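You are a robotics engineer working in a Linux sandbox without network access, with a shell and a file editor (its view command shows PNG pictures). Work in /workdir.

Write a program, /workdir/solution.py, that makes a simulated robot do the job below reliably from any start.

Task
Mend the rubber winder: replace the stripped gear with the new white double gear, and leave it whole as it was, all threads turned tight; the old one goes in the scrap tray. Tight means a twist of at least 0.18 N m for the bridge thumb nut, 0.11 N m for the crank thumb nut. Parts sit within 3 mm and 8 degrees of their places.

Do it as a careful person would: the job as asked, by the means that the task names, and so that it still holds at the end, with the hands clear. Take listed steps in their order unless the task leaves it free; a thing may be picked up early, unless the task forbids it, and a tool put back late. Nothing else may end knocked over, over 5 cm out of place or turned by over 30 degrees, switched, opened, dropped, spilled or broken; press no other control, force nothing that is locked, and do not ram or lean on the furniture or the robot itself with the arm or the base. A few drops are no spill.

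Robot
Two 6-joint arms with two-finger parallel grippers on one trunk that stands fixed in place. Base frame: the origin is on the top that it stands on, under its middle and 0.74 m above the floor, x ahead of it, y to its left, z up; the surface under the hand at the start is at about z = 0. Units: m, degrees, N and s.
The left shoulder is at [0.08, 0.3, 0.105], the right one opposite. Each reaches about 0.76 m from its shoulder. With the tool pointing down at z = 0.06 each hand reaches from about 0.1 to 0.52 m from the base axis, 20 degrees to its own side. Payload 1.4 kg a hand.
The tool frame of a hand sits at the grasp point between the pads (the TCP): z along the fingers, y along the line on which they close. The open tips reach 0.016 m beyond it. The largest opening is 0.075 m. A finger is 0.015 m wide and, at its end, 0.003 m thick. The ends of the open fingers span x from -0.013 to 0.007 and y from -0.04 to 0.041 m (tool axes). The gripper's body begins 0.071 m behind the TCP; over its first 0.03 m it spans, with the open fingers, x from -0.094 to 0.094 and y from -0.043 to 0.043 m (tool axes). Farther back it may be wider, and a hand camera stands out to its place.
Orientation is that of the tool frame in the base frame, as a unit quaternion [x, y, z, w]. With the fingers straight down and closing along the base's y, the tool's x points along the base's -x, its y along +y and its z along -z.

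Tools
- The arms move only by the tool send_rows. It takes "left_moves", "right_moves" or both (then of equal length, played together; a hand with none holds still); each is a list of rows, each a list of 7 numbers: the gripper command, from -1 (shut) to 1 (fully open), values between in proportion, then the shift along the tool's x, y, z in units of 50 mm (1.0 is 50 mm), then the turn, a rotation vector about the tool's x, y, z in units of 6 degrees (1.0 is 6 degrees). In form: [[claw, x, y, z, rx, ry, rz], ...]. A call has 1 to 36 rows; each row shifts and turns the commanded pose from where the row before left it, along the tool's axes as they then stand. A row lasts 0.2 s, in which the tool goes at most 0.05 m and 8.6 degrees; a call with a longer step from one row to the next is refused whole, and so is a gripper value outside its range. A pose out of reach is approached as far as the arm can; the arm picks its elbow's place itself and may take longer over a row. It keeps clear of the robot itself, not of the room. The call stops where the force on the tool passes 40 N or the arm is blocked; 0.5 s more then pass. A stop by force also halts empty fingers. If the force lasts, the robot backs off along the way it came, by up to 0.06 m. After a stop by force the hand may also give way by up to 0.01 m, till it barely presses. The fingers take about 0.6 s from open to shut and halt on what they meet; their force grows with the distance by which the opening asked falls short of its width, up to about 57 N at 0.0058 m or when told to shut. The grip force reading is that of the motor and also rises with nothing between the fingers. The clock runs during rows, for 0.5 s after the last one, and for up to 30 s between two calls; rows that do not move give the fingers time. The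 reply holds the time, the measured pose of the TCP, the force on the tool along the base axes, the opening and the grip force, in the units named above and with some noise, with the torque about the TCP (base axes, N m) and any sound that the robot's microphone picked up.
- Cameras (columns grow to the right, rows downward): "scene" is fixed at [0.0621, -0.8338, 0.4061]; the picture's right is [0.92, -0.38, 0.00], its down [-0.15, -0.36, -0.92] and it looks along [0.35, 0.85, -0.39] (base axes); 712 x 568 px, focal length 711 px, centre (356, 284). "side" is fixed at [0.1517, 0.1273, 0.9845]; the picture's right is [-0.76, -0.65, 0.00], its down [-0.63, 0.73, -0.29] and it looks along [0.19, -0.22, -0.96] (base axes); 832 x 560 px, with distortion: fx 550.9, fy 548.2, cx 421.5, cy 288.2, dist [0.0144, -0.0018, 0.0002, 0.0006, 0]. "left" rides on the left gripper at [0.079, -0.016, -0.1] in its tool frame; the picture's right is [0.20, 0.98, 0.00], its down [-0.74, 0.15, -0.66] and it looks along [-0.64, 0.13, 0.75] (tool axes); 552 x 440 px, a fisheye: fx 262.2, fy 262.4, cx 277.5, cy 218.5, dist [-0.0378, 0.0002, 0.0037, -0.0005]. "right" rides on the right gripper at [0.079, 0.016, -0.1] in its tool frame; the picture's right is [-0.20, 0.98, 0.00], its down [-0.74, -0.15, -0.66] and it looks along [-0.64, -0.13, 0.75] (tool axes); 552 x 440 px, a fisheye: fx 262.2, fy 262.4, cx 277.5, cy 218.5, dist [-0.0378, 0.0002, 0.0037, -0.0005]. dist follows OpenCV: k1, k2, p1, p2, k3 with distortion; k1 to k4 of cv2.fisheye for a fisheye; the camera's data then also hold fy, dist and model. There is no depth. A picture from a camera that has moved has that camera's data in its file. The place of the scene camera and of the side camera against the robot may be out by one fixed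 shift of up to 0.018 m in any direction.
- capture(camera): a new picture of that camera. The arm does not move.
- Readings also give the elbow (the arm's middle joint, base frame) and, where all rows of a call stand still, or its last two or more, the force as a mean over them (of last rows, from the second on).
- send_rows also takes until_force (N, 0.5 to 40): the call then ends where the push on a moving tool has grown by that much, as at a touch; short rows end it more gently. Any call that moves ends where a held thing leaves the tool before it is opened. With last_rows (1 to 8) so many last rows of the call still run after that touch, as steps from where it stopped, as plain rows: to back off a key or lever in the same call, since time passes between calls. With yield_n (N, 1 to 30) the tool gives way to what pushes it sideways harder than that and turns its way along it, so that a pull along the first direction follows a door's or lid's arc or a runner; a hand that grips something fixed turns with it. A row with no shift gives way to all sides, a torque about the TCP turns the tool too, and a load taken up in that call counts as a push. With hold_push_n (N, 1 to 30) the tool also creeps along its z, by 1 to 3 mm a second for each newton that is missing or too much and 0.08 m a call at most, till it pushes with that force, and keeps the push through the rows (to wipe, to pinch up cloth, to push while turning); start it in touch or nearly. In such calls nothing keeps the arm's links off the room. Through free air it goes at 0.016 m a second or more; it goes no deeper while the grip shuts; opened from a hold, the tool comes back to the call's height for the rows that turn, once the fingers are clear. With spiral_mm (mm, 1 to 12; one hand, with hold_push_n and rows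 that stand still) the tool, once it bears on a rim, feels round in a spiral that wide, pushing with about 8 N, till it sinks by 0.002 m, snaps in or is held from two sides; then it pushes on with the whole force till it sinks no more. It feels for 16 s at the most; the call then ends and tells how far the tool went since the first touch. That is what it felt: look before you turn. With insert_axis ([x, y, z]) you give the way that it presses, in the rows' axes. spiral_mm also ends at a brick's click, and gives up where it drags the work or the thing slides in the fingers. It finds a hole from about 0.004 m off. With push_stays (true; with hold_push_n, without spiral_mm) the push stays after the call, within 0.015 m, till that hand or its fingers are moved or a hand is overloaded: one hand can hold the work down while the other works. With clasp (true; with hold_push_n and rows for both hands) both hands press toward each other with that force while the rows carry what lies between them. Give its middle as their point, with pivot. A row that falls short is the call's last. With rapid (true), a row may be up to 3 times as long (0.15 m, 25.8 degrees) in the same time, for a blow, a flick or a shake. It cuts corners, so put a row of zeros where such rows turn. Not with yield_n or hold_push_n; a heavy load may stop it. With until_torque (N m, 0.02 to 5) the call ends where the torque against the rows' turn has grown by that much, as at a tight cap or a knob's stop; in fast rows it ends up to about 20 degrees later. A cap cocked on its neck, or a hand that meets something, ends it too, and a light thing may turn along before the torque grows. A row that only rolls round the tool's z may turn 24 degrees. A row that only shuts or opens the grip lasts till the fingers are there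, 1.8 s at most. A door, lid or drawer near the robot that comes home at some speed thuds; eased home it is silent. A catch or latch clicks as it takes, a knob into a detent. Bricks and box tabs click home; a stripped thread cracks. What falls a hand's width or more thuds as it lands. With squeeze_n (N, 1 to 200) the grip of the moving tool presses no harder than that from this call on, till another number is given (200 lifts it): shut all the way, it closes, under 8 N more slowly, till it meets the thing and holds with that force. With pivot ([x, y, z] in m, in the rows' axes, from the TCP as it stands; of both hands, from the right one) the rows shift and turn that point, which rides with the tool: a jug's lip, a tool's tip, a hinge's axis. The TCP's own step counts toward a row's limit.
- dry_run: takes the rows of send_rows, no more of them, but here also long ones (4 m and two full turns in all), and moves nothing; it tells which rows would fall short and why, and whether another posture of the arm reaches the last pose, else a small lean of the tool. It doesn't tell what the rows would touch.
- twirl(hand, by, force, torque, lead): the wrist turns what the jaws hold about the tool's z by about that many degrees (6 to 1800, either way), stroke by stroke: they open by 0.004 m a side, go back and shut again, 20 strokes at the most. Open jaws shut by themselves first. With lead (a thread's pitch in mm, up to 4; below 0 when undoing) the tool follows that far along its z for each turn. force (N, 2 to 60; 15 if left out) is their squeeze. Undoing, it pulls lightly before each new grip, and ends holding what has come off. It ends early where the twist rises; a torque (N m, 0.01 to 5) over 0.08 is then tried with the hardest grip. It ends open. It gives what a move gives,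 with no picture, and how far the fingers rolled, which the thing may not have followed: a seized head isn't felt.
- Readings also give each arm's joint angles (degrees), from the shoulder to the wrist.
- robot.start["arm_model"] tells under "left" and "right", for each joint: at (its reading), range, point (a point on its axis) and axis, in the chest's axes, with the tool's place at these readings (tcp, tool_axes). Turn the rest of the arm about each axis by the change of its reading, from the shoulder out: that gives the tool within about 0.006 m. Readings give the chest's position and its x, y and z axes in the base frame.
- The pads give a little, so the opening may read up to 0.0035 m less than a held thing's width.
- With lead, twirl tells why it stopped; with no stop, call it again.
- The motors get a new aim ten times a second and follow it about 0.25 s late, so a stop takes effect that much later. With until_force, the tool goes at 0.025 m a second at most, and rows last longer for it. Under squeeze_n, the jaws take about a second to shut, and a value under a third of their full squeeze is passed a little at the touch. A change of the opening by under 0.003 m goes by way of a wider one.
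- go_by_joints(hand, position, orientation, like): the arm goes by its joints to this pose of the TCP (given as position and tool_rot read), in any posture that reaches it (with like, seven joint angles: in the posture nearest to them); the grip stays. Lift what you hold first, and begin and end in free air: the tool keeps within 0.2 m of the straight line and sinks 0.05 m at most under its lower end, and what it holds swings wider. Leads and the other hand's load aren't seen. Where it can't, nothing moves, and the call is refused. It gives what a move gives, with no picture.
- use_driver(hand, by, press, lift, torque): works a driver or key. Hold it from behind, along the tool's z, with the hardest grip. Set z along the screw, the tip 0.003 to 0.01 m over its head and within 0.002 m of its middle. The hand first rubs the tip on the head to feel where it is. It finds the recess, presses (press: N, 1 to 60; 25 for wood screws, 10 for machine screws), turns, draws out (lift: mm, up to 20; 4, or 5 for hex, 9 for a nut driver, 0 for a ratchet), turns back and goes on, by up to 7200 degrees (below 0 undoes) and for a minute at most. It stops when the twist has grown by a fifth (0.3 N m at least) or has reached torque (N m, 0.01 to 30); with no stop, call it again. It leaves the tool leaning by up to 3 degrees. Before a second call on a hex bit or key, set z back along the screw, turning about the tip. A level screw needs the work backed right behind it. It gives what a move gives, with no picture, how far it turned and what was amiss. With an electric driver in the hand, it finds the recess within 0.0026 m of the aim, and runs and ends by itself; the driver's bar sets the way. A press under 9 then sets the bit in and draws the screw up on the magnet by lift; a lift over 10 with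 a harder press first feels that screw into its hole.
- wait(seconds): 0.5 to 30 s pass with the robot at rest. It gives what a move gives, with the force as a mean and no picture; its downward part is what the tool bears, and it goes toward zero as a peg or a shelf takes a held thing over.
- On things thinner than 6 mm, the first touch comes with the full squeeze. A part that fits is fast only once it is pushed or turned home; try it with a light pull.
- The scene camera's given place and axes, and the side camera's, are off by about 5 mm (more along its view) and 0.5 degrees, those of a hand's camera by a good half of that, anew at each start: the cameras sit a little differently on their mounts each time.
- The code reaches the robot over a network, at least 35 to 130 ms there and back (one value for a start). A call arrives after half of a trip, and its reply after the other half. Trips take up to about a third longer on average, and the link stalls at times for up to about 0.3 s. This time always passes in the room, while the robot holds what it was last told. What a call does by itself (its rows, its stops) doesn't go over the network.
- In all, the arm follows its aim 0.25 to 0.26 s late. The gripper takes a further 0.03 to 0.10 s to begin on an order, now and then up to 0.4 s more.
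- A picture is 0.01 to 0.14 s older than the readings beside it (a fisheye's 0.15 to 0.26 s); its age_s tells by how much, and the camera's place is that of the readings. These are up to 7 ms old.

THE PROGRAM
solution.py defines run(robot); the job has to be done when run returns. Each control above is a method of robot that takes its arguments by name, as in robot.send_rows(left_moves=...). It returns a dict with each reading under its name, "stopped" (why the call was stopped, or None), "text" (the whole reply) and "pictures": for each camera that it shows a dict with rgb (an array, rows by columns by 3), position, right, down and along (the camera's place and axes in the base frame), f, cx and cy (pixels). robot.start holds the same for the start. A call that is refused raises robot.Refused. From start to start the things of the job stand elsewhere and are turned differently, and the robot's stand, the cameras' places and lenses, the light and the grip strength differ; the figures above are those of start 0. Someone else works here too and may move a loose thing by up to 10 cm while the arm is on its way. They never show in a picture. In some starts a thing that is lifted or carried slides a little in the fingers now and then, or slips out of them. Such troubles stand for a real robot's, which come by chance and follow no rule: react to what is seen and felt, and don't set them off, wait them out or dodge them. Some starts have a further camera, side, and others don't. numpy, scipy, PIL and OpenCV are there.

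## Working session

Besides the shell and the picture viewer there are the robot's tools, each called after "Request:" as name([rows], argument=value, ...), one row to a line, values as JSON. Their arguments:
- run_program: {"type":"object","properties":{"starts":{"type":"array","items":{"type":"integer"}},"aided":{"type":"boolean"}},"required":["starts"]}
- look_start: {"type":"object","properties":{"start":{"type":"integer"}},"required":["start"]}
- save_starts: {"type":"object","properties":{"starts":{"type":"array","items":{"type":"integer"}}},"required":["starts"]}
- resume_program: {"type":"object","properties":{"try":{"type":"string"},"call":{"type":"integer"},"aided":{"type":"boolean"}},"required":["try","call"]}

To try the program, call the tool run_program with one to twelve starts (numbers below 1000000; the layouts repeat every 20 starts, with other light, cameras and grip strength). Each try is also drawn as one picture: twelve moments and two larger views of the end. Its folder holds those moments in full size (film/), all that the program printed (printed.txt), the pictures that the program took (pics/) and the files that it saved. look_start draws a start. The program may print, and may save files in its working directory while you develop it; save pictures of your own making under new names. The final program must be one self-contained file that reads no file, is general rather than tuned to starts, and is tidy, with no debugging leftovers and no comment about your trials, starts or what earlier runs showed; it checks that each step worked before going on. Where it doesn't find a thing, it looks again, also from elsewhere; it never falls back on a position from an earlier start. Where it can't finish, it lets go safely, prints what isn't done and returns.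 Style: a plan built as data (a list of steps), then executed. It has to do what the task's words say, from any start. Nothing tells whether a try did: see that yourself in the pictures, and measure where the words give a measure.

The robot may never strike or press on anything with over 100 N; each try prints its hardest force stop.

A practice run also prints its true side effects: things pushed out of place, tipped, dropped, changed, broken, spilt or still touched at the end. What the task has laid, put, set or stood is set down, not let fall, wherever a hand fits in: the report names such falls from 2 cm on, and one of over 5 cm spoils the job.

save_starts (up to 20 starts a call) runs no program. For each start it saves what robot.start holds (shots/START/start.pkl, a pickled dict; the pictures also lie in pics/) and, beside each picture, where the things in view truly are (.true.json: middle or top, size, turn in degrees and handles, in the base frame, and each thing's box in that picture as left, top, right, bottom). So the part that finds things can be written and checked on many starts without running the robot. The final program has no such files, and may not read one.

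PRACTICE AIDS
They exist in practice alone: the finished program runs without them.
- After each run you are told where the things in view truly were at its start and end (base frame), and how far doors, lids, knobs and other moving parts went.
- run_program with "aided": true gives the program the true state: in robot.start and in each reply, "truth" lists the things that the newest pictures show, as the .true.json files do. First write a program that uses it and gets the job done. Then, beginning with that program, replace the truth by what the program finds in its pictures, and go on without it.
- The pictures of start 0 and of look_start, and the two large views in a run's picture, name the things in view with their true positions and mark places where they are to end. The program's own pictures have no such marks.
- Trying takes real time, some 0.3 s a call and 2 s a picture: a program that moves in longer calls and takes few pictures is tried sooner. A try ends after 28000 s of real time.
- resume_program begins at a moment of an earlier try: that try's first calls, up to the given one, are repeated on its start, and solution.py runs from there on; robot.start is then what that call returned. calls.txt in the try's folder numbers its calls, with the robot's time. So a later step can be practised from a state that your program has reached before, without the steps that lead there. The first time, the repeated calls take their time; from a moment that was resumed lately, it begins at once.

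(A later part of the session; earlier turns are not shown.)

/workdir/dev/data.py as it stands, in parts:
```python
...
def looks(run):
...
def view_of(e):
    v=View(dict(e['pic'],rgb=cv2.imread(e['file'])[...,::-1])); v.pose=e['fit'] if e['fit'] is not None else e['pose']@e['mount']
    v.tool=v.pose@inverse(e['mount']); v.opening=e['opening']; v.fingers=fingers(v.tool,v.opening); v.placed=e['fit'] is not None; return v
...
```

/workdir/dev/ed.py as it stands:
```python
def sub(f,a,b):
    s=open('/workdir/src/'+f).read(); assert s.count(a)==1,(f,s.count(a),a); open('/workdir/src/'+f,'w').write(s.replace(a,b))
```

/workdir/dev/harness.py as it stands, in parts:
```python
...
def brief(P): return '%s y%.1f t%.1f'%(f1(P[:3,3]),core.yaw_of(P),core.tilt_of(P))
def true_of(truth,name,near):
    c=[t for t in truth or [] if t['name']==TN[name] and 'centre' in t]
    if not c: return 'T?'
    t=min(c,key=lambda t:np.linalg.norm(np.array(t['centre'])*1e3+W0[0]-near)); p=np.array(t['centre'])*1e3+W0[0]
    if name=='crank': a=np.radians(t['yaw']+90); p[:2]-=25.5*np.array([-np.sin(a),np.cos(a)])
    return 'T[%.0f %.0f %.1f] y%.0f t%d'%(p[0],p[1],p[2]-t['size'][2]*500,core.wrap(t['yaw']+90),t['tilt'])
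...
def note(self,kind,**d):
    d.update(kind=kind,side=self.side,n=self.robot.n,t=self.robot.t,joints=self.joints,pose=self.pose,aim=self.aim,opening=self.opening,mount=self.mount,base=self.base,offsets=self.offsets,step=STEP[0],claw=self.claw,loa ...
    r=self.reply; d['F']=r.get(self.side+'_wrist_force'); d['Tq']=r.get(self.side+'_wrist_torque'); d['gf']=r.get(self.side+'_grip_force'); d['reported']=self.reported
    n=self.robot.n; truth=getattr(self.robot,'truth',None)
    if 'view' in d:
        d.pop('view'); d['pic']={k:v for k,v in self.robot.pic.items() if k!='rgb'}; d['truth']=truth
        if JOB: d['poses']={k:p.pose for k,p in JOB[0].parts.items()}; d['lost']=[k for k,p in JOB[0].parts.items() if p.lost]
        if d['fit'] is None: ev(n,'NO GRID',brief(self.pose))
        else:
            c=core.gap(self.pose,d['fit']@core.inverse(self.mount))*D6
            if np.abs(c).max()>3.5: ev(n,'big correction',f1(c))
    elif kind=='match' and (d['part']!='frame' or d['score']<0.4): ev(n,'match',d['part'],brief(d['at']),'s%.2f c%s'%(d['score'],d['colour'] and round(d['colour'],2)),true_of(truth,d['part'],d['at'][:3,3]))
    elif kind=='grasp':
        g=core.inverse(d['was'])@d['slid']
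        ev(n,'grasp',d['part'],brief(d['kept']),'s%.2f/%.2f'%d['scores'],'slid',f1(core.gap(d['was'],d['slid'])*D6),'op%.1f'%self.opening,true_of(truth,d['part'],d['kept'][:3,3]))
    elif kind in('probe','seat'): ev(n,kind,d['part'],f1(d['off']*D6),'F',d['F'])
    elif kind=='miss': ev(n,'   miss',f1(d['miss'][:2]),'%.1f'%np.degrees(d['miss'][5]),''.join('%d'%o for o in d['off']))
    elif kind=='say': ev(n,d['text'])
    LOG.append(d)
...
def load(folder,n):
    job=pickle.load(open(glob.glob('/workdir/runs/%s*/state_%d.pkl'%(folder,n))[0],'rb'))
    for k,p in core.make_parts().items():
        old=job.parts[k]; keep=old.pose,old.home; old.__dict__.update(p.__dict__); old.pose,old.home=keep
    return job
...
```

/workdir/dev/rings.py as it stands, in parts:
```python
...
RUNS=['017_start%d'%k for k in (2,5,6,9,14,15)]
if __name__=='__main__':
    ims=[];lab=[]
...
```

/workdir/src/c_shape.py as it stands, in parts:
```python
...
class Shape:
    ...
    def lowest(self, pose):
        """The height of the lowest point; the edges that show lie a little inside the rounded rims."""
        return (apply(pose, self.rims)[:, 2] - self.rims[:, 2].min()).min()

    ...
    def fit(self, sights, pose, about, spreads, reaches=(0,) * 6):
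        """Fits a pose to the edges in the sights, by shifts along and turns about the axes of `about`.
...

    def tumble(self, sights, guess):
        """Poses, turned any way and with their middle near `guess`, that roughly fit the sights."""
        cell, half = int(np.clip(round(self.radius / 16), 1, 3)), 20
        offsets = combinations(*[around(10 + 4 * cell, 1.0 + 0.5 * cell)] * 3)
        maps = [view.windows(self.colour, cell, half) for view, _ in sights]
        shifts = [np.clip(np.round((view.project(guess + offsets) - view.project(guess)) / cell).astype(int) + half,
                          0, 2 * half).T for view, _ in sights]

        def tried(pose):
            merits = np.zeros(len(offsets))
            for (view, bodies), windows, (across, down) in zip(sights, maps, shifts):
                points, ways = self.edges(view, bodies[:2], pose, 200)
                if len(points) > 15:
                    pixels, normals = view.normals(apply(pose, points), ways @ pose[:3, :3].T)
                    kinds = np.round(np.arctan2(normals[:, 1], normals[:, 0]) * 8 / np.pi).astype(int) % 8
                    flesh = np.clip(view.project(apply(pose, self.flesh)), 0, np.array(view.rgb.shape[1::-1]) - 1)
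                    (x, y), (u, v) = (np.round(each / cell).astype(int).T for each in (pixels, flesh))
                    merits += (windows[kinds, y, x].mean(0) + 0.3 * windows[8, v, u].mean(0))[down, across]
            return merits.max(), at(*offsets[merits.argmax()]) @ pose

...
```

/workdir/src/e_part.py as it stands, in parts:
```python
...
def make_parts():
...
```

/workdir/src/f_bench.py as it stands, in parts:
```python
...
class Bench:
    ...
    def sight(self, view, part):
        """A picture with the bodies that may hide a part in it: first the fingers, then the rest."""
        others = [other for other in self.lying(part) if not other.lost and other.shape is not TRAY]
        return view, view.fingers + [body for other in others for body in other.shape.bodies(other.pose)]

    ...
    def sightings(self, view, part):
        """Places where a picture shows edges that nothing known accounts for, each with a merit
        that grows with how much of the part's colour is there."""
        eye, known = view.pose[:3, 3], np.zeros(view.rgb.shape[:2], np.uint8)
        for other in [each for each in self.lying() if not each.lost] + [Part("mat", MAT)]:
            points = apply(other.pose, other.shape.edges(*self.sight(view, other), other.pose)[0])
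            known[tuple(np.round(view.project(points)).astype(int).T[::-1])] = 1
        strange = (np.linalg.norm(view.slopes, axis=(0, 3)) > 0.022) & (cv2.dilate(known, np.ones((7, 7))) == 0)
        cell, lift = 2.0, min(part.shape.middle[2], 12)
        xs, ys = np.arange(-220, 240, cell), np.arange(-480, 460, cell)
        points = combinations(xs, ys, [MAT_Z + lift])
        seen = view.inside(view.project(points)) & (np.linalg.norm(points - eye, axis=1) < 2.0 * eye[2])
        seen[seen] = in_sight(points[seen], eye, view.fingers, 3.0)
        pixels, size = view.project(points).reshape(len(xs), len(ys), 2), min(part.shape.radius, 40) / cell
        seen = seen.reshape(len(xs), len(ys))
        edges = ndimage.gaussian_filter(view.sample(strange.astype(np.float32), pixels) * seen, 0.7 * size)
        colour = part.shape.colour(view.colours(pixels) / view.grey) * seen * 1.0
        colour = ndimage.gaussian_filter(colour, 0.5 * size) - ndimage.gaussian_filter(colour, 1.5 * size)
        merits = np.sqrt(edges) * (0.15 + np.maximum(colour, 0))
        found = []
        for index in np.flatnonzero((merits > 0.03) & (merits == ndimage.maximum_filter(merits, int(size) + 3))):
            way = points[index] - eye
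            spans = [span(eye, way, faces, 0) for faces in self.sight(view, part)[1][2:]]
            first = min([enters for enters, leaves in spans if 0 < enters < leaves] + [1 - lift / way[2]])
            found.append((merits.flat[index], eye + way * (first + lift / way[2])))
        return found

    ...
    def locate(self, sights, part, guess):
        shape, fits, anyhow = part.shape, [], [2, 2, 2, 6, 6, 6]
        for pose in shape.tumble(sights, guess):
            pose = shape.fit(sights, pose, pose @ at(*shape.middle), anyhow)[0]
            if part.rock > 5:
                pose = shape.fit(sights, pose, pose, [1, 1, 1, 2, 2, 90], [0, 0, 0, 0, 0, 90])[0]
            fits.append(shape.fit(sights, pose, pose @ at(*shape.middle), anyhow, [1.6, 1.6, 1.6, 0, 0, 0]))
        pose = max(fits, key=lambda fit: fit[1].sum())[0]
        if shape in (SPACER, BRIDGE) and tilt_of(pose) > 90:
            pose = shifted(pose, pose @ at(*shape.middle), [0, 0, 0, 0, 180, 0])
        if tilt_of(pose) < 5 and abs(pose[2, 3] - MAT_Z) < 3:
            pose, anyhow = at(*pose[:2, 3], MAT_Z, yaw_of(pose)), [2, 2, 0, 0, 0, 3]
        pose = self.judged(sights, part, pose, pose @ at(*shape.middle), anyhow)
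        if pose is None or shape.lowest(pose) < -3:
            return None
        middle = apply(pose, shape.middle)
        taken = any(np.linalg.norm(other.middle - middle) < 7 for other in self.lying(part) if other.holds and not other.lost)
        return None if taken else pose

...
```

Request:
run_program(starts=[0,1,2,4,5,9,11,13,15,19], aided=true)

```text
start 0: the program ran to its end; ended at 51 s after 19 calls; force stops 0; side effects: none; picture: runs/019_start0/film.png
truly, at the start (base frame, m): pinion middle [0.355, -0.12, 0.068], turned -90.0 degrees; white double gear middle [0.273, -0.405, 0.019], turned 171.0 degrees; drive gear middle [0.355, -0.2, 0.082], turned -90.0 degrees; gear bridge middle [0.355, -0.171, 0.086], turned -90.0 degrees; crank middle [0.355, -0.174, 0.115], turned -90.0 degrees; bridge thumb nut middle [0.355, -0.094, 0.096], turned -90.0 degrees; bridge thumb nut middle [0.355, -0.248, 0.096], turned -90.0 degrees; crank thumb nut middle [0.355, -0.2, 0.123], turned -90.0 degrees; stripped gear middle [0.355, -0.16, 0.063], turned -90.0 degrees; scrap tray top [0.325, 0.16, 0.013], turned -90.0 degrees; winder frame middle [0.355, -0.17, 0.071], turned -90.0 degrees; winder board middle [0.395, -0.17, 0.014], turned -90.0 degrees; scrap tray middle [0.325, 0.16, 0.022], turned -90.0 degrees; winder leaflet middle [0.685, -0.17, 0.133], turned -90.0 degrees; ring weight middle [0.335, -0.71, 0.01], turned -90.0 degrees; ring weight middle [0.27, -0.71, 0.01], turned -90.0 degrees
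truly, at the end (base frame, m): pinion middle [0.355, -0.12, 0.068], turned -90.0 degrees; white double gear middle [0.273, -0.405, 0.019], turned 171.0 degrees; drive gear middle [0.355, -0.2, 0.082], turned -90.0 degrees; gear bridge middle [0.355, -0.171, 0.086], turned -90.0 degrees; crank middle [0.355, -0.174, 0.115], turned -90.0 degrees; bridge thumb nut middle [0.355, -0.094, 0.096], turned -90.0 degrees; bridge thumb nut middle [0.355, -0.248, 0.096], turned -90.0 degrees; crank thumb nut middle [0.355, -0.2, 0.123], turned -90.0 degrees; stripped gear middle [0.355, -0.16, 0.063], turned -90.0 degrees; scrap tray top [0.325, 0.16, 0.013], turned -90.0 degrees; scrap tray middle [0.325, 0.16, 0.022], turned -90.0 degrees; winder frame middle [0.355, -0.17, 0.071], turned -90.0 degrees; winder board middle [0.395, -0.17, 0.014], turned -90.0 degrees; ring weight middle [0.27, -0.71, 0.01], turned -90.0 degrees; ring weight middle [0.335, -0.71, 0.01], turned -90.0 degrees; bare wing panel middle [0.139, -0.695, 0.014], turned 90.0 degrees
done 50.6 cpu 28

start 1: the program ran to its end; ended at 51 s after 19 calls; force stops 0; side effects: none; picture: runs/019_start1/film.png
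truly, at the start (base frame, m): pinion middle [0.355, -0.02, 0.068], turned -90.0 degrees; white double gear middle [0.328, -0.324, 0.019], turned -54.0 degrees; drive gear middle [0.355, -0.1, 0.082], turned -90.0 degrees; gear bridge middle [0.355, -0.071, 0.086], turned -90.0 degrees; crank middle [0.355, -0.074, 0.115], turned -90.0 degrees; bridge thumb nut middle [0.355, 0.006, 0.096], turned -90.0 degrees; bridge thumb nut middle [0.355, -0.148, 0.096], turned -90.0 degrees; crank thumb nut middle [0.355, -0.1, 0.123], turned -90.0 degrees; stripped gear middle [0.355, -0.06, 0.063], turned -90.0 degrees; scrap tray top [0.325, 0.26, 0.013], turned -90.0 degrees; scrap tray middle [0.325, 0.26, 0.022], turned -90.0 degrees; winder frame middle [0.355, -0.07, 0.071], turned -90.0 degrees; winder board middle [0.395, -0.07, 0.014], turned -90.0 degrees; ring weight middle [0.335, -0.61, 0.01], turned -90.0 degrees; ring weight middle [0.27, -0.61, 0.01], turned -90.0 degrees; winder leaflet middle [0.685, -0.07, 0.133], turned -90.0 degrees
truly, at the end (base frame, m): pinion middle [0.355, -0.02, 0.068], turned -90.0 degrees; white double gear middle [0.328, -0.324, 0.019], turned -54.0 degrees; drive gear middle [0.355, -0.1, 0.082], turned -90.0 degrees; gear bridge middle [0.355, -0.071, 0.086], turned -90.0 degrees; crank middle [0.355, -0.074, 0.115], turned -90.0 degrees; bridge thumb nut middle [0.355, 0.006, 0.096], turned -90.0 degrees; bridge thumb nut middle [0.355, -0.148, 0.096], turned -90.0 degrees; crank thumb nut middle [0.355, -0.1, 0.123], turned -90.0 degrees; stripped gear middle [0.355, -0.06, 0.063], turned -90.0 degrees; scrap tray top [0.325, 0.26, 0.013], turned -90.0 degrees; scrap tray middle [0.325, 0.26, 0.022], turned -90.0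 degrees; winder frame middle [0.355, -0.07, 0.071], turned -90.0 degrees; winder board middle [0.395, -0.07, 0.014], turned -90.0 degrees; ring weight middle [0.335, -0.61, 0.01], turned -90.0 degrees; ring weight middle [0.27, -0.61, 0.01], turned -90.0 degrees; bare wing panel middle [0.139, -0.595, 0.014], turned 90.0 degrees
done 50.7 cpu 28

start 2: the program ran to its end; ended at 53 s after 19 calls; force stops 0; side effects: none; picture: runs/019_start2/film.png
truly, at the start (base frame, m): pinion middle [0.305, -0.12, 0.068], turned -90.0 degrees; white double gear middle [0.303, -0.381, 0.019], turned -56.0 degrees; drive gear middle [0.305, -0.2, 0.082], turned -90.0 degrees; gear bridge middle [0.305, -0.171, 0.086], turned -90.0 degrees; crank middle [0.305, -0.174, 0.115], turned -90.0 degrees; bridge thumb nut middle [0.305, -0.094, 0.096], turned -90.0 degrees; bridge thumb nut middle [0.305, -0.248, 0.096], turned -90.0 degrees; crank thumb nut middle [0.305, -0.2, 0.123], turned -90.0 degrees; stripped gear middle [0.305, -0.16, 0.063], turned -90.0 degrees; scrap tray top [0.275, 0.16, 0.013], turned -90.0 degrees; winder board middle [0.345, -0.17, 0.014], turned -90.0 degrees; winder frame middle [0.305, -0.17, 0.071], turned -90.0 degrees; scrap tray middle [0.275, 0.16, 0.022], turned -90.0 degrees; winder leaflet middle [0.635, -0.17, 0.133], turned -90.0 degrees; ring weight middle [0.285, -0.71, 0.01], turned -90.0 degrees
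truly, at the end (base frame, m): pinion middle [0.305, -0.12, 0.068], turned -90.0 degrees; white double gear middle [0.303, -0.381, 0.019], turned -56.0 degrees; drive gear middle [0.305, -0.2, 0.082], turned -90.0 degrees; gear bridge middle [0.305, -0.171, 0.086], turned -90.0 degrees; crank middle [0.305, -0.174, 0.115], turned -90.0 degrees; bridge thumb nut middle [0.305, -0.094, 0.096], turned -90.0 degrees; bridge thumb nut middle [0.305, -0.248, 0.096], turned -90.0 degrees; crank thumb nut middle [0.305, -0.2, 0.123], turned -90.0 degrees; stripped gear middle [0.305, -0.16, 0.063], turned -90.0 degrees; scrap tray top [0.275, 0.16, 0.013], turned -90.0 degrees; scrap tray middle [0.275, 0.16, 0.022], turned -90.0 degrees; winder frame middle [0.305, -0.17, 0.071], turned -90.0 degrees; winder board middle [0.345, -0.17, 0.014], turned -90.0 degrees; ring weight middle [0.285, -0.71, 0.01], turned -90.0 degrees; ring weight middle [0.22, -0.71, 0.01], turned -90.0 degrees; winder leaflet middle [0.635, -0.17, 0.133], turned -90.0 degrees
done 52.5 cpu 28

start 4: the program ran to its end; ended at 370 s after 85 calls; force stops 0; side effects: none; picture: runs/019_start4/film.png
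truly, at the start (base frame, m): pinion middle [0.305, -0.12, 0.068], turned -90.0 degrees; white double gear middle [0.197, -0.257, 0.019], turned 137.0 degrees; drive gear middle [0.305, -0.2, 0.082], turned -90.0 degrees; gear bridge middle [0.305, -0.171, 0.086], turned -90.0 degrees; crank middle [0.305, -0.174, 0.115], turned -90.0 degrees; bridge thumb nut middle [0.305, -0.094, 0.096], turned -90.0 degrees; bridge thumb nut middle [0.305, -0.248, 0.096], turned -90.0 degrees; crank thumb nut middle [0.305, -0.2, 0.123], turned -90.0 degrees; stripped gear middle [0.305, -0.16, 0.063], turned -90.0 degrees; scrap tray top [0.275, 0.16, 0.013], turned -90.0 degrees; winder board middle [0.345, -0.17, 0.014], turned -90.0 degrees; winder frame middle [0.305, -0.17, 0.071], turned -90.0 degrees; scrap tray middle [0.275, 0.16, 0.022], turned -90.0 degrees; winder leaflet middle [0.635, -0.17, 0.133], turned -90.0 degrees; ring weight middle [0.285, -0.71, 0.01], turned -90.0 degrees
truly, at the end (base frame, m): pinion middle [0.305, -0.12, 0.068], turned -90.0 degrees; white double gear middle [0.197, -0.257, 0.019], turned 137.0 degrees; drive gear middle [0.305, -0.2, 0.082], turned -90.0 degrees; gear bridge middle [0.305, -0.171, 0.086], turned -90.0 degrees; crank middle [0.305, -0.174, 0.115], turned -90.0 degrees; bridge thumb nut middle [0.305, -0.094, 0.096], turned -90.0 degrees; bridge thumb nut middle [0.305, -0.248, 0.096], turned -90.0 degrees; crank thumb nut middle [0.305, -0.2, 0.123], turned -90.0 degrees; stripped gear middle [0.305, -0.16, 0.063], turned -90.0 degrees; scrap tray top [0.275, 0.16, 0.013], turned -90.0 degrees; winder leaflet middle [0.635, -0.17, 0.133], turned -90.0 degrees; winder board middle [0.345, -0.17, 0.014], turned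 -90.0 degrees; winder frame middle [0.305, -0.17, 0.071], turned -90.0 degrees; scrap tray middle [0.275, 0.16, 0.022], turned -90.0 degrees
done 370.0 cpu 161

start 5: the program ran to its end; ended at 50 s after 19 calls; force stops 0; side effects: none; picture: runs/019_start5/film.png
truly, at the start (base frame, m): pinion middle [0.355, -0.12, 0.068], turned -90.0 degrees; white double gear middle [0.249, -0.399, 0.019], turned -125.0 degrees; drive gear middle [0.355, -0.2, 0.082], turned -90.0 degrees; gear bridge middle [0.355, -0.171, 0.086], turned -90.0 degrees; crank middle [0.355, -0.174, 0.115], turned -90.0 degrees; bridge thumb nut middle [0.355, -0.094, 0.096], turned -90.0 degrees; bridge thumb nut middle [0.355, -0.248, 0.096], turned -90.0 degrees; crank thumb nut middle [0.355, -0.2, 0.123], turned -90.0 degrees; stripped gear middle [0.355, -0.16, 0.063], turned -90.0 degrees; scrap tray top [0.325, 0.16, 0.013], turned -90.0 degrees; winder frame middle [0.355, -0.17, 0.071], turned -90.0 degrees; winder board middle [0.395, -0.17, 0.014], turned -90.0 degrees; scrap tray middle [0.325, 0.16, 0.022], turned -90.0 degrees; winder leaflet middle [0.685, -0.17, 0.133], turned -90.0 degrees; ring weight middle [0.335, -0.71, 0.01], turned -90.0 degrees; ring weight middle [0.27, -0.71, 0.01], turned -90.0 degrees
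truly, at the end (base frame, m): pinion middle [0.355, -0.12, 0.068], turned -90.0 degrees; white double gear middle [0.249, -0.399, 0.019], turned -125.0 degrees; drive gear middle [0.355, -0.2, 0.082], turned -90.0 degrees; gear bridge middle [0.355, -0.171, 0.086], turned -90.0 degrees; crank middle [0.355, -0.174, 0.115], turned -90.0 degrees; bridge thumb nut middle [0.355, -0.094, 0.096], turned -90.0 degrees; bridge thumb nut middle [0.355, -0.248, 0.096], turned -90.0 degrees; crank thumb nut middle [0.355, -0.2, 0.123], turned -90.0 degrees; stripped gear middle [0.355, -0.16, 0.063], turned -90.0 degrees; scrap tray top [0.325, 0.16, 0.013], turned -90.0 degrees; scrap tray middle [0.325, 0.16, 0.022], turned -90.0 degrees; winder frame middle [0.355, -0.17, 0.071], turned -90.0 degrees; winder board middle [0.395, -0.17, 0.014], turned -90.0 degrees; ring weight middle [0.27, -0.71, 0.01], turned -90.0 degrees; bare wing panel middle [0.139, -0.695, 0.014], turned 90.0 degrees; ring weight middle [0.335, -0.71, 0.01], turned -90.0 degrees
done 49.9 cpu 26

start 9: the program ran to its end; ended at 51 s after 19 calls; force stops 0; side effects: none; picture: runs/019_start9/film.png
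truly, at the start (base frame, m): pinion middle [0.355, -0.17, 0.068], turned -90.0 degrees; white double gear middle [0.326, -0.377, 0.019], turned 69.0 degrees; drive gear middle [0.355, -0.25, 0.082], turned -90.0 degrees; gear bridge middle [0.355, -0.221, 0.086], turned -90.0 degrees; crank middle [0.355, -0.224, 0.115], turned -90.0 degrees; bridge thumb nut middle [0.355, -0.144, 0.096], turned -90.0 degrees; bridge thumb nut middle [0.355, -0.298, 0.096], turned -90.0 degrees; crank thumb nut middle [0.355, -0.25, 0.123], turned -90.0 degrees; stripped gear middle [0.355, -0.21, 0.063], turned -90.0 degrees; scrap tray top [0.325, 0.11, 0.013], turned -90.0 degrees; winder frame middle [0.355, -0.22, 0.071], turned -90.0 degrees; winder board middle [0.395, -0.22, 0.014], turned -90.0 degrees; scrap tray middle [0.325, 0.11, 0.022], turned -90.0 degrees; winder leaflet middle [0.685, -0.22, 0.133], turned -90.0 degrees
truly, at the end (base frame, m): pinion middle [0.355, -0.17, 0.068], turned -90.0 degrees; white double gear middle [0.326, -0.377, 0.019], turned 69.0 degrees; drive gear middle [0.355, -0.25, 0.082], turned -90.0 degrees; gear bridge middle [0.355, -0.221, 0.086], turned -90.0 degrees; crank middle [0.355, -0.224, 0.115], turned -90.0 degrees; bridge thumb nut middle [0.355, -0.144, 0.096], turned -90.0 degrees; bridge thumb nut middle [0.355, -0.298, 0.096], turned -90.0 degrees; crank thumb nut middle [0.355, -0.25, 0.123], turned -90.0 degrees; stripped gear middle [0.355, -0.21, 0.063], turned -90.0 degrees; scrap tray top [0.325, 0.11, 0.013], turned -90.0 degrees; winder frame middle [0.355, -0.22, 0.071], turned -90.0 degrees; winder board middle [0.395, -0.22, 0.014], turned -90.0 degrees; scrap tray middle [0.325, 0.11, 0.022], turned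 -90.0 degrees; winder leaflet middle [0.685, -0.22, 0.133], turned -90.0 degrees; ring weight middle [0.335, -0.76, 0.01], turned -90.0 degrees; ring weight middle [0.27, -0.76, 0.01], turned -90.0 degrees
done 50.5 cpu 28

start 11: the program ran to its end; ended at 51 s after 19 calls; force stops 0; side effects: none; picture: runs/019_start11/film.png
truly, at the start (base frame, m): pinion middle [0.355, -0.17, 0.068], turned -90.0 degrees; white double gear middle [0.324, -0.479, 0.019], turned -117.0 degrees; drive gear middle [0.355, -0.25, 0.082], turned -90.0 degrees; gear bridge middle [0.355, -0.221, 0.086], turned -90.0 degrees; crank middle [0.355, -0.224, 0.115], turned -90.0 degrees; bridge thumb nut middle [0.355, -0.144, 0.096], turned -90.0 degrees; bridge thumb nut middle [0.355, -0.298, 0.096], turned -90.0 degrees; crank thumb nut middle [0.355, -0.25, 0.123], turned -90.0 degrees; stripped gear middle [0.355, -0.21, 0.063], turned -90.0 degrees; scrap tray top [0.325, 0.11, 0.013], turned -90.0 degrees; winder frame middle [0.355, -0.22, 0.071], turned -90.0 degrees; winder board middle [0.395, -0.22, 0.014], turned -90.0 degrees; scrap tray middle [0.325, 0.11, 0.022], turned -90.0 degrees; winder leaflet middle [0.685, -0.22, 0.133], turned -90.0 degrees
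truly, at the end (base frame, m): pinion middle [0.355, -0.17, 0.068], turned -90.0 degrees; white double gear middle [0.324, -0.479, 0.019], turned -117.0 degrees; drive gear middle [0.355, -0.25, 0.082], turned -90.0 degrees; gear bridge middle [0.355, -0.221, 0.086], turned -90.0 degrees; crank middle [0.355, -0.224, 0.115], turned -90.0 degrees; bridge thumb nut middle [0.355, -0.144, 0.096], turned -90.0 degrees; bridge thumb nut middle [0.355, -0.298, 0.096], turned -90.0 degrees; crank thumb nut middle [0.355, -0.25, 0.123], turned -90.0 degrees; stripped gear middle [0.355, -0.21, 0.063], turned -90.0 degrees; scrap tray top [0.325, 0.11, 0.013], turned -90.0 degrees; scrap tray middle [0.325, 0.11, 0.022], turned -90.0 degrees; winder frame middle [0.355, -0.22, 0.071], turned -90.0 degrees; winder board middle [0.395, -0.22, 0.014], turned -90.0 degrees; ring weight middle [0.335, -0.76, 0.01], turned -90.0 degrees; ring weight middle [0.27, -0.76, 0.01], turned -90.0 degrees; bare wing panel middle [0.139, -0.745, 0.014], turned 90.0 degrees
done 50.8 cpu 28

start 13: the program ran to its end; ended at 52 s after 19 calls; force stops 0; side effects: none; picture: runs/019_start13/film.png
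truly, at the start (base frame, m): pinion middle [0.355, -0.12, 0.068], turned -90.0 degrees; white double gear middle [0.226, -0.324, 0.019], turned 76.0 degrees; drive gear middle [0.355, -0.2, 0.082], turned -90.0 degrees; gear bridge middle [0.355, -0.171, 0.086], turned -90.0 degrees; crank middle [0.355, -0.174, 0.115], turned -90.0 degrees; bridge thumb nut middle [0.355, -0.094, 0.096], turned -90.0 degrees; bridge thumb nut middle [0.355, -0.248, 0.096], turned -90.0 degrees; crank thumb nut middle [0.355, -0.2, 0.123], turned -90.0 degrees; stripped gear middle [0.355, -0.16, 0.063], turned -90.0 degrees; scrap tray top [0.325, 0.16, 0.013], turned -90.0 degrees; winder frame middle [0.355, -0.17, 0.071], turned -90.0 degrees; winder board middle [0.395, -0.17, 0.014], turned -90.0 degrees; scrap tray middle [0.325, 0.16, 0.022], turned -90.0 degrees; winder leaflet middle [0.687, -0.143, 0.133], turned -89.0 degrees; ring weight middle [0.335, -0.71, 0.01], turned -90.0 degrees; ring weight middle [0.27, -0.71, 0.01], turned -90.0 degrees
truly, at the end (base frame, m): pinion middle [0.355, -0.12, 0.068], turned -90.0 degrees; white double gear middle [0.226, -0.324, 0.019], turned 76.0 degrees; drive gear middle [0.355, -0.2, 0.082], turned -90.0 degrees; gear bridge middle [0.355, -0.171, 0.086], turned -90.0 degrees; crank middle [0.355, -0.174, 0.115], turned -90.0 degrees; bridge thumb nut middle [0.355, -0.094, 0.096], turned -90.0 degrees; bridge thumb nut middle [0.355, -0.248, 0.096], turned -90.0 degrees; crank thumb nut middle [0.355, -0.2, 0.123], turned -90.0 degrees; stripped gear middle [0.355, -0.16, 0.063], turned -90.0 degrees; scrap tray top [0.325, 0.16, 0.013], turned -90.0 degrees; scrap tray middle [0.325, 0.16, 0.022], turned -90.0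 degrees; winder frame middle [0.355, -0.17, 0.071], turned -90.0 degrees; winder board middle [0.395, -0.17, 0.014], turned -90.0 degrees; bare wing panel middle [0.139, -0.695, 0.014], turned 90.0 degrees; ring weight middle [0.27, -0.71, 0.01], turned -90.0 degrees; ring weight middle [0.335, -0.71, 0.01], turned -90.0 degrees
done 51.4 cpu 29

start 15: the program ran to its end; ended at 49 s after 19 calls; force stops 0; side effects: none; picture: runs/019_start15/film.png
truly, at the start (base frame, m): pinion middle [0.305, -0.02, 0.068], turned -90.0 degrees; white double gear middle [0.307, -0.319, 0.019], turned -168.0 degrees; drive gear middle [0.305, -0.1, 0.082], turned -90.0 degrees; gear bridge middle [0.305, -0.071, 0.086], turned -90.0 degrees; crank middle [0.305, -0.074, 0.115], turned -90.0 degrees; bridge thumb nut middle [0.305, 0.006, 0.096], turned -90.0 degrees; bridge thumb nut middle [0.305, -0.148, 0.096], turned -90.0 degrees; crank thumb nut middle [0.305, -0.1, 0.123], turned -90.0 degrees; stripped gear middle [0.305, -0.06, 0.063], turned -90.0 degrees; scrap tray top [0.275, 0.26, 0.013], turned -90.0 degrees; scrap tray middle [0.275, 0.26, 0.022], turned -90.0 degrees; winder board middle [0.345, -0.07, 0.014], turned -90.0 degrees; winder frame middle [0.305, -0.07, 0.071], turned -90.0 degrees; winder leaflet middle [0.635, -0.07, 0.133], turned -90.0 degrees; ring weight middle [0.285, -0.61, 0.01], turned -90.0 degrees; ring weight middle [0.22, -0.61, 0.01], turned -90.0 degrees
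truly, at the end (base frame, m): pinion middle [0.305, -0.02, 0.068], turned -90.0 degrees; white double gear middle [0.307, -0.319, 0.019], turned -168.0 degrees; drive gear middle [0.305, -0.1, 0.082], turned -90.0 degrees; gear bridge middle [0.305, -0.071, 0.086], turned -90.0 degrees; crank middle [0.305, -0.074, 0.115], turned -90.0 degrees; bridge thumb nut middle [0.305, 0.006, 0.096], turned -90.0 degrees; bridge thumb nut middle [0.305, -0.148, 0.096], turned -90.0 degrees; crank thumb nut middle [0.305, -0.1, 0.123], turned -90.0 degrees; stripped gear middle [0.305, -0.06, 0.063], turned -90.0 degrees; scrap tray top [0.275, 0.26, 0.013], turned -90.0 degrees; scrap tray middle [0.275, 0.26, 0.022], turned -90.0 degrees; winder frame middle [0.305, -0.07, 0.071], turned -90.0 degrees; winder board middle [0.345, -0.07, 0.014], turned -90.0 degrees; ring weight middle [0.285, -0.61, 0.01], turned -90.0 degrees; ring weight middle [0.22, -0.61, 0.01], turned -90.0 degrees; bare wing panel middle [0.089, -0.595, 0.014], turned 90.0 degrees
done 49.4 cpu 28

start 19: the program ran to its end; ended at 50 s after 19 calls; force stops 0; side effects: none; picture: runs/019_start19/film.png
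truly, at the start (base frame, m): pinion middle [0.355, -0.02, 0.068], turned -90.0 degrees; white double gear middle [0.28, -0.248, 0.019], turned -109.0 degrees; drive gear middle [0.355, -0.1, 0.082], turned -90.0 degrees; gear bridge middle [0.355, -0.071, 0.086], turned -90.0 degrees; crank middle [0.355, -0.074, 0.115], turned -90.0 degrees; bridge thumb nut middle [0.355, 0.006, 0.096], turned -90.0 degrees; bridge thumb nut middle [0.355, -0.148, 0.096], turned -90.0 degrees; crank thumb nut middle [0.355, -0.1, 0.123], turned -90.0 degrees; stripped gear middle [0.355, -0.06, 0.063], turned -90.0 degrees; scrap tray top [0.325, 0.26, 0.013], turned -90.0 degrees; scrap tray middle [0.325, 0.26, 0.022], turned -90.0 degrees; winder frame middle [0.355, -0.07, 0.071], turned -90.0 degrees; winder board middle [0.395, -0.07, 0.014], turned -90.0 degrees; ring weight middle [0.335, -0.61, 0.01], turned -90.0 degrees; winder leaflet middle [0.685, -0.07, 0.133], turned -90.0 degrees; ring weight middle [0.27, -0.61, 0.01], turned -90.0 degrees
truly, at the end (base frame, m): pinion middle [0.355, -0.02, 0.068], turned -90.0 degrees; white double gear middle [0.28, -0.248, 0.019], turned -109.0 degrees; drive gear middle [0.355, -0.1, 0.082], turned -90.0 degrees; gear bridge middle [0.355, -0.071, 0.086], turned -90.0 degrees; crank middle [0.355, -0.074, 0.115], turned -90.0 degrees; bridge thumb nut middle [0.355, 0.006, 0.096], turned -90.0 degrees; bridge thumb nut middle [0.355, -0.148, 0.096], turned -90.0 degrees; crank thumb nut middle [0.355, -0.1, 0.123], turned -90.0 degrees; stripped gear middle [0.355, -0.06, 0.063], turned -90.0 degrees; scrap tray top [0.325, 0.26, 0.013], turned -90.0 degrees; scrap tray middle [0.325, 0.26, 0.022], turned -90.0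 degrees; winder frame middle [0.355, -0.07, 0.071], turned -90.0 degrees; winder board middle [0.395, -0.07, 0.014], turned -90.0 degrees; bare wing panel middle [0.139, -0.595, 0.014], turned 90.0 degrees; winder leaflet middle [0.685, -0.07, 0.133], turned -90.0 degrees
done 50.0 cpu 26
```

```bash
cd /workdir; for d in runs/019_*; do echo $d; grep -v "^== " $d/events.txt | cut -c1-170 | head -4; done; echo; cut -c1-200 runs/019_start4/events.txt | head -50; ls runs/019_start4/pics | wc -l
```

```text
runs/019_start0
5 big correction [-0.9 -4.1 -0.6 0.6 -0.3 -0.2]
13 INSPECT new gear [ -82.  -236.    19.2] of [((0.41), (-82.0), (-236.0), (19.0)), ((0.41), (238.0), (-26.0), (19.0)), ((0.39), (-82.0), (-232.0), (19.0)), ((0.38), (238
19 match new gear [-82.0 -235.1 9.0] y-99.0 t0.0 s0.83 c1.0 T[-82 -235 9.0] y-99 t0
runs/019_start1
13 INSPECT new gear [ -28.  -254.    19.2] of [((0.37), (238.0), (-38.0), (19.0)), ((0.36), (-28.0), (-254.0), (19.0)), ((0.35), (-22.0), (-252.0), (19.0)), ((0.34), (238
19 match new gear [-27.0 -254.1 9.0] y35.7 t0.0 s0.87 c1.0 T[-27 -254 9.0] y36 t0
runs/019_start11
5 big correction [7.2 6.2 3.3 0.7 -0.6 -0.2]
13 INSPECT new gear [ -32.  -260.    19.2] of [((0.47), (-32.0), (-260.0), (19.0)), ((0.45), (-32.0), (-262.0), (19.0)), ((0.4), (238.0), (-34.0), (19.0)), ((0.33), (238.
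19 match new gear [-31.0 -259.0 9.0] y153.4 t0.0 s0.75 c1.0 T[-31 -259 9.0] y-27 t0
runs/019_start13
13 INSPECT new gear [-128.  -156.    19.2] of [((0.43), (238.0), (-16.0), (19.0)), ((0.38), (-128.0), (-156.0), (19.0)), ((0.38), (-130.0), (-156.0), (19.0)), ((0.37), (2
19 match new gear [-128.9 -153.9 9.0] y165.7 t0.0 s0.76 c1.0 T[-129 -154 9.0] y166 t0
runs/019_start15
5 big correction [4.6 1.9 0.5 -0.1 -0.1 -0.3]
13 INSPECT new gear [   2.  -250.    19.2] of [((0.42), (238.0), (110.0), (19.0)), ((0.41), (2.0), (-250.0), (19.0)), ((0.4), (4.0), (-252.0), (19.0)), ((0.37), (238.0), 
19 match new gear [1.9 -249.1 9.0] y102.3 t0.0 s0.80 c1.0 T[2 -249 9.0] y-78 t0
runs/019_start19
13 INSPECT new gear [ -74.  -178.    19.2] of [((0.39), (-74.0), (-178.0), (19.0)), ((0.39), (-74.0), (-178.0), (19.0)), ((0.37), (238.0), (-44.0), (19.0)), ((0.35), (238
19 match new gear [-75.0 -178.0 9.0] y161.4 t0.0 s0.82 c1.0 T[-75 -178 9.0] y-19 t0
runs/019_start2
13 INSPECT new gear [  -2.  -212.    19.2] of [((0.4), (238.0), (-44.0), (19.0)), ((0.39), (238.0), (-34.0), (19.0)), ((0.38), (-2.0), (-212.0), (19.0)), ((0.38), (-2.0),
19 match new gear [-2.0 -211.1 9.0] y-145.8 t0.0 s0.87 c1.0 T[-2 -211 9.0] y34 t0
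runs/019_start4
13 INSPECT new gear [-106.   -84.    19.2] of [((0.41), (238.0), (-30.0), (19.0)), ((0.38), (-106.0), (-84.0), (19.0)), ((0.38), (238.0), (-48.0), (19.0)), ((0.34), (-106
19 match new gear [-107.9 -86.9 17.0] y-12.5 t179.7 s0.84 c1.0 T[-108 -87 9.0] y-133 t0
19 INSPECT new gear [238.  -30.   19.2] of [((0.41), (238.0), (-30.0), (19.0)), ((0.38), (238.0), (-48.0), (19.0)), ((0.33), (238.0), (-180.0), (19.0)), ((0.1), (-184.0),
26 match new gear [233.6 -6.8 21.6] y129.9 t118.9 s0.44 c1.0 T[-108 -87 9.0] y-133 t0
runs/019_start5
5 big correction [-8.7 -1.4 1.3 0.9 -0.8 -0.3]
13 INSPECT new gear [-104.  -230.    19.2] of [((0.41), (238.0), (-34.0), (19.0)), ((0.41), (-104.0), (-230.0), (19.0)), ((0.37), (-106.0), (-228.0), (19.0)), ((0.36), (2
19 match new gear [-106.0 -229.1 9.0] y-35.3 t0.0 s0.74 c1.0 T[-106 -229 9.0] y-35 t0
runs/019_start9
5 big correction [4.2 3.5 1.4 1.3 -0.8 -0.2]
13 INSPECT new gear [ -28.  -156.    19.2] of [((0.39), (-28.0), (-156.0), (19.0)), ((0.39), (238.0), (-36.0), (19.0)), ((0.33), (-30.0), (-158.0), (19.0)), ((0.32), (238
19 match new gear [-29.0 -157.0 9.0] y159.1 t0.0 s0.87 c1.0 T[-29 -157 9.0] y159 t0

13 INSPECT new gear [-106.   -84.    19.2] of [((0.41), (238.0), (-30.0), (19.0)), ((0.38), (-106.0), (-84.0), (19.0)), ((0.38), (238.0), (-48.0), (19.0)), ((0.34), (-106.0), (-90.0), (19.0))]
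19 match new gear [-107.9 -86.9 17.0] y-12.5 t179.7 s0.84 c1.0 T[-108 -87 9.0] y-133 t0
19 INSPECT new gear [238.  -30.   19.2] of [((0.41), (238.0), (-30.0), (19.0)), ((0.38), (238.0), (-48.0), (19.0)), ((0.33), (238.0), (-180.0), (19.0)), ((0.1), (-184.0), (-176.0), (19.0))]
26 match new gear [233.6 -6.8 21.6] y129.9 t118.9 s0.44 c1.0 T[-108 -87 9.0] y-133 t0
30 INSPECT new gear [ 238.  -178.    19.2] of [((0.38), (238.0), (-48.0), (19.0)), ((0.37), (238.0), (-178.0), (19.0)), ((0.33), (238.0), (-180.0), (19.0)), ((0.31), (238.0), (-186.0), (19.0))]
36 match new gear [241.4 -176.4 -6.6] y177.4 t54.2 s0.39 c1.0 T[-108 -87 9.0] y-133 t0
36 INSPECT new gear [238.  -48.   19.2] of [((0.38), (238.0), (-48.0), (19.0)), ((0.28), (238.0), (-72.0), (19.0)), ((0.13), (-184.0), (-186.0), (19.0)), ((0.13), (-168.0), (-116.0), (19.0))]
43 big correction [1.8 -0.4 4.2 0.6 -0.9 0.1]
43 match new gear [224.0 -13.5 20.7] y30.6 t60.2 s0.38 c1.0 T[-108 -87 9.0] y-133 t0
45 big correction [-1.4 -0.3 -4.0 -0.5 0.7 -0.0]
47 INSPECT new gear [238.  114.   19.2] of [((0.41), (238.0), (114.0), (19.0)), ((0.28), (238.0), (-72.0), (19.0)), ((0.22), (238.0), (192.0), (19.0)), ((0.13), (-220.0), (-32.0), (19.0))]
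53 match new gear [241.0 112.6 -4.3] y98.4 t46.8 s0.40 c1.0 T[-108 -87 9.0] y-133 t0
53 INSPECT new gear [238.  -72.   19.2] of [((0.28), (238.0), (-72.0), (19.0)), ((0.22), (238.0), (192.0), (19.0)), ((0.13), (-220.0), (-32.0), (19.0)), ((0.13), (-184.0), (-186.0), (19.0))]
59 match new gear [241.0 -141.7 12.2] y122.9 t120.2 s0.46 c1.0 T[-108 -87 9.0] y-133 t0
63 INSPECT new gear [-84.  -88.   19.2] of [((0.22), (238.0), (192.0), (19.0)), ((0.18), (-84.0), (-88.0), (19.0)), ((0.17), (-170.0), (-210.0), (19.0)), ((0.13), (-220.0), (-32.0), (19.0))]
69 match new gear [-107.9 -86.9 16.9] y-12.5 t179.8 s0.84 c1.0 T[-108 -87 9.0] y-133 t0
69 INSPECT new gear [-170.  -210.    19.2] of [((0.22), (238.0), (192.0), (19.0)), ((0.17), (-170.0), (-210.0), (19.0)), ((0.13), (-220.0), (-32.0), (19.0)), ((0.13), (-184.0), (-186.0), (19.0))]
75 match new gear [-152.0 -199.4 45.5] y0.5 t85.2 s0.26 c0.79 T[-108 -87 9.0] y-133 t0
79 INSPECT new gear [238.   -6.   19.2] of [((0.37), (238.0), (-6.0), (19.0)), ((0.37), (238.0), (30.0), (19.0)), ((0.22), (238.0), (192.0), (19.0)), ((0.14), (-92.0), (-70.0), (19.0))]
85 match new gear [217.6 19.4 31.0] y-146.8 t59.4 s0.41 c1.0 T[-108 -87 9.0] y-133 t0
== survey new gear: call 85 t 370 cpu 161
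90
```

```bash
cd /workdir; for d in runs/016_* runs/017_*; do echo "$d: $(grep -c . $d/events.txt)"; grep -h -E "TROUBLE|SAYS" $d/events.txt | cut -c1-230 | head -5; done
```

```text
runs/016_start0: 153
273 SAYS stopped in row 15 (right hand): the held thing left the tool; the commanded pose is now the measured one | []
273 TROUBLE the right arm was stopped: stopped in row 15 (right hand): the held thing left the tool; the commanded pose is now the measured one
275 TROUBLE the old gear has slipped out
runs/016_start1: 70
181 SAYS stopped in row 12 (right hand): the held thing left the tool; the commanded pose is now the measured one | ['heard: thud']
181 TROUBLE the right arm was stopped: stopped in row 12 (right hand): the held thing left the tool; the commanded pose is now the measured one
183 TROUBLE the right nut has slipped out
runs/016_start14: 167
272 TROUBLE the new gear does not sit in its place
292 TROUBLE the new gear is not to be found
runs/016_start2: 149
runs/017_start14: 509
343 TROUBLE the spacer does not go home
565 TROUBLE the crank does not go onto its pin
688 TROUBLE the old gear does not stand as it was put
709 TROUBLE the old gear is not to be found
726 TROUBLE the old gear is not to be found
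runs/017_start15: 323
412 TROUBLE the spacer does not go home
430 TROUBLE the spacer does not go home
450 TROUBLE the spacer does not go home
runs/017_start2: 259
313 TROUBLE the spacer does not go home
361 TROUBLE the spacer does not go home
391 TROUBLE the spacer does not go home
runs/017_start3: 143
187 TROUBLE the right nut has slipped out
211 TROUBLE the jaws missed the right nut
245 TROUBLE the right nut keeps getting lost
runs/017_start4: 221
298 TROUBLE the jaws missed the new gear
320 TROUBLE the new gear is not to be found
335 TROUBLE the new gear is not to be found
runs/017_start5: 188
262 TROUBLE the old gear is not to be found
280 TROUBLE the old gear is not to be found
298 TROUBLE the old gear is not to be found
runs/017_start6: 44
79 TROUBLE the crank is not on its rest
81 TROUBLE a place is out of reach
81 TROUBLE a place is out of reach
runs/017_start9: 227
271 TROUBLE the jaws missed the new gear
339 TROUBLE the spacer does not go home
355 TROUBLE the spacer does not go home
369 TROUBLE the spacer does not go home
```

```bash
cd /workdir/dev; python - <<'E'
from harness import *
from core import *
import pickle
for r,n in (('016_start0',273),('016_start1',181),('017_start3',187),('017_start5',262),('017_start6',79)):
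    L=pickle.load(open('/workdir/runs/%s/log.pkl'%r,'rb'))
    print(r)
    S=[e for e in L if e['kind']=='send' and e['n']<=n]
    i=max(k for k,e in enumerate(S) if e['load'])
    j=i
    while S[j]['load']: j-=1
    for e in S[j:i+1][-7:]: print('  ',e['n'],'t%.1f'%e['t'],brief(e['pose']),'op %.1f'%e['opening'],e['load'])
E
grep -B8 -m1 "TROUBLE" ../runs/017_start6/events.txt | cut -c1-200;  grep -B8 -m1 "TROUBLE" ../runs/017_start5/events.txt | cut -c1-200
```

```text
016_start0
   269 t634.5 [-0.8 8.0 78.2] y72.5 t172.0 op 21.6 None
   271 t637.3 [-1.6 7.9 123.4] y72.6 t172.5 op 21.4 old gear
   273 t642.0 [-87.8 130.3 76.1] y51.2 t164.0 op 0.0 old gear
016_start1
   177 t459.3 [-1.3 -79.0 124.1] y31.5 t179.4 op 24.2 None
   179 t461.1 [-0.1 -77.2 136.9] y31.9 t179.3 op 24.2 right nut
   181 t464.4 [60.3 -160.1 66.3] y11.7 t172.9 op 0.0 right nut
017_start3
   184 t477.1 [-0.7 -77.1 113.2] y-30.9 t179.0 op 24.1 None
   186 t479.0 [-1.1 -77.7 120.9] y-31.0 t179.0 op 24.1 right nut
   187 t480.2 [-1.8 -77.8 132.9] y-31.0 t178.9 op 0.0 right nut
017_start5
   233 t579.4 [-4.6 -32.2 88.2] y17.2 t165.1 op 16.1 None
   235 t583.8 [-5.9 -32.7 174.9] y17.3 t165.6 op 16.1 drive gear
   237 t590.2 [-101.5 -50.5 67.8] y21.5 t158.0 op 16.1 drive gear
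   239 t593.5 [-106.9 -53.0 44.6] y21.3 t165.8 op 16.1 drive gear
017_start6
   68 t179.5 [-29.2 164.6 53.2] y90.5 t164.3 op 18.7 crank
   69 t181.5 [-27.8 166.1 53.7] y90.5 t164.0 op 18.7 crank
   70 t183.5 [-28.7 164.4 53.4] y90.4 t164.3 op 18.7 crank
   71 t185.4 [-29.5 164.8 53.4] y90.4 t164.0 op 18.7 crank
   73 t187.7 [-29.6 165.5 52.7] y90.6 t164.3 op 18.7 crank
   75 t189.6 [-30.9 164.6 41.3] y90.5 t165.3 op 18.7 crank
   76 t191.0 [-31.9 165.6 41.0] y90.4 t165.4 op 18.7 crank
70    miss [-0.5 1.2] 0.0 000010
72 grasp crank [-31.3 171.2 29.6] y0.2 t1.7 s0.55/0.57 slid [0.0 -0.0 0.1 -0.1 0.1 0.1] op18.7 T[-32 168 31.5] y0 t0
72    miss [2.5 0.1] -0.2 000110
73    miss [0.3 0.0] -0.2 000000
74 grasp crank [-29.1 171.5 29.8] y0.2 t1.8 s0.57/0.58 slid [0.0 -0.0 0.1 -0.1 0.0 0.1] op18.7 T[-30 168 31.5] y0 t1
74    miss [0.3 -0.2] -0.2 000000
75 probe crank [-0.7 -0.1 -2.7 0.5 0.5 0.2] F [-1.6, -1.1, 3.3]
79 match crank [-30.5 172.9 9.0] y0.2 t0.0 s0.39 c1.0 T[-30 174 13.5] y0 t11
79 TROUBLE the crank is not on its rest
260 match old gear [-148.9 250.8 9.0] y-5.7 t0.0 s0.15 c0.64 T[0 10 53.0] y13 t0
260 match old gear [-68.3 431.3 9.0] y88.5 t0.0 s0.15 c0.87 T[0 10 53.0] y13 t0
262 big correction [1.6 0.4 3.9 1.0 -1.7 0.1]
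262 match old gear [-31.5 -434.2 9.0] y-24.4 t0.0 s0.12 c0.7 T[0 10 53.0] y13 t0
262 match old gear [-144.3 -443.7 9.0] y33.9 t0.0 s0.10 c0.99 T[0 10 53.0] y13 t0
262 match old gear [89.0 -446.5 9.0] y-4.3 t0.0 s0.16 c1.0 T[0 10 53.0] y13 t0
262 match old gear [-42.6 -434.1 9.0] y-24.3 t0.0 s0.13 c0.7 T[0 10 53.0] y13 t0
262 match old gear [-48.0 -432.1 9.0] y-26.7 t0.0 s0.14 c0.65 T[0 10 53.0] y13 t0
262 TROUBLE the old gear is not to be found
```

```bash
cd /workdir/dev; python - <<'E'
from ed import sub
sub('c_shape.py','''    def tumble(self, sights, guess):
        """Poses, turned any way and with their middle near `guess`, that roughly fit the sights."""
''','''    def tumble(self, sights, guess, ground):
        """Poses above the ground, turned any way and with their middle near `guess`, that roughly fit the sights."""
''')
sub('c_shape.py','''            return merits.max(), at(''','''            merits *= offsets[:, 2] > ground - 1.5 - self.lowest(pose)
            return merits.max(), at(''')
sub('f_bench.py','''        for pose in shape.tumble(sights, guess):
''','''        ground = MAT_Z if guess[0] > -125 and abs(guess[1]) < 415 else 0.0
        for pose in shape.tumble(sights, guess, ground):
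''')
sub('f_bench.py','''        pose = max(fits, key=lambda fit: fit[1].sum())[0]
''','''        pose = max(fits, key=lambda fit: fit[1].sum() * (shape.lowest(fit[0]) > ground - 2.5))[0]
''')
sub('f_bench.py','''        if pose is None or shape.lowest(pose) < -3:
''','''        if pose is None or shape.lowest(pose) < ground - 2.5:
''')
sub('f_bench.py',"np.arange(-220, 240, cell)","np.arange(-220, 200, cell)")
E
cat > t30.py <<'E'
from data import *
# t30.py run n part : locate on the three looks up to call n
def mkjob(e):
    job=Job.__new__(Job); job.parts=make_parts(); job.views=[]; job.reserved=[]
    for k,p in job.parts.items(): p.pose=e['poses'][k]; p.lost=k in e['lost']
    class H: load=None; foot=np.array([-295,-130,0.])
    H.note=staticmethod(lambda kind,**d: print('   ',kind,d.get('part'),brief(d['at']),'s%.2f c%s'%(d['score'],d['colour'])) if kind=='match' else None)
    job.right=job.left=H; return job
if __name__=='__main__':
    run=sys.argv[1]; K=looks(run+'/')
    for a in sys.argv[2:]:
        n,name=a.split(':'); n=int(n); name=name.replace('_',' ')
        E=[e for e in K if e['n']<=n][-3:]; job=mkjob(E[-1]); part=job.parts[name]; guess=part.middle
        t0=time.process_time(); sights=[job.sight(view_of(e),part) for e in E if e['fit'] is not None]
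        P=job.locate(sights,part,guess); print(a,guess,P is not None and brief(P),true_of(E[-1]['truth'],name,guess),'cpu %.1f'%(time.process_time()-t0))
E
python t30.py 019_start4 19:new_gear 69:new_gear 26:new_gear; python - <<'E'
from t30 import *
import cProfile,pstats
K=looks('019_start4/'); E=[e for e in K if e['n']<=19][-3:]; job=mkjob(E[-1]); part=job.parts['new gear']
sights=[job.sight(view_of(e),part) for e in E]
cProfile.run('job.locate(sights,part,part.middle)','/tmp/p'); pstats.Stats('/tmp/p').sort_stats('cumtime').print_stats(12)
E
```

```text
    match new gear [-107.9 -86.9 9.0] y-132.5 t0.0 s0.84 c1.0
19:new_gear [-106.   -84.    19.2] [-107.9 -86.9 9.0] y-132.5 t0.0 T[197 -257 9.0] y-133 t0 cpu 13.5
    match new gear [-107.9 -86.9 9.0] y47.5 t0.0 s0.82 c1.0
69:new_gear [-84.  -88.   19.2] [-107.9 -86.9 9.0] y47.5 t0.0 T[197 -257 9.0] y-133 t0 cpu 12.9
    match new gear [219.9 -12.6 46.4] y-175.6 t118.8 s0.40 c1.0
26:new_gear [238.  -30.   19.2] [219.9 -12.6 46.4] y-175.6 t118.8 T[197 -257 9.0] y-133 t0 cpu 11.0
    match new gear [-107.9 -86.9 9.0] y-132.5 t0.0 s0.84 c1.0
Mon Dec 21 22:41:16 2026    /tmp/p

         1055112 function calls (1050628 primitive calls) in 14.816 seconds

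   Ordered by: cumulative time
   List reduced from 245 to 12 due to restriction <12>

   ncalls  tottime  percall  cumtime  percall filename:lineno(function)
        1    0.000    0.000   14.816   14.816 {built-in method builtins.exec}
        1    0.000    0.000   14.816   14.816 <string>:1(<module>)
        1    0.002    0.002   14.815   14.815 core_used.py:1100(locate)
        1    0.039    0.039    9.913    9.913 core_used.py:530(tumble)
      672    1.639    0.002    8.093    0.012 core_used.py:538(tried)
     2241    0.225    0.000    5.871    0.003 core_used.py:483(edges)
       25    0.236    0.009    4.888    0.196 core_used.py:499(fit)
     4485    0.249    0.000    3.477    0.001 core_used.py:413(in_sight)
    22896    0.383    0.000    2.871    0.000 core_used.py:418(hidden)
    22896    1.931    0.000    2.488    0.000 core_used.py:406(span)
    12000    1.367    0.000    2.098    0.000 core_used.py:164(project)
     2244    0.035    0.000    1.874    0.001 core_used.py:186(shows)
```

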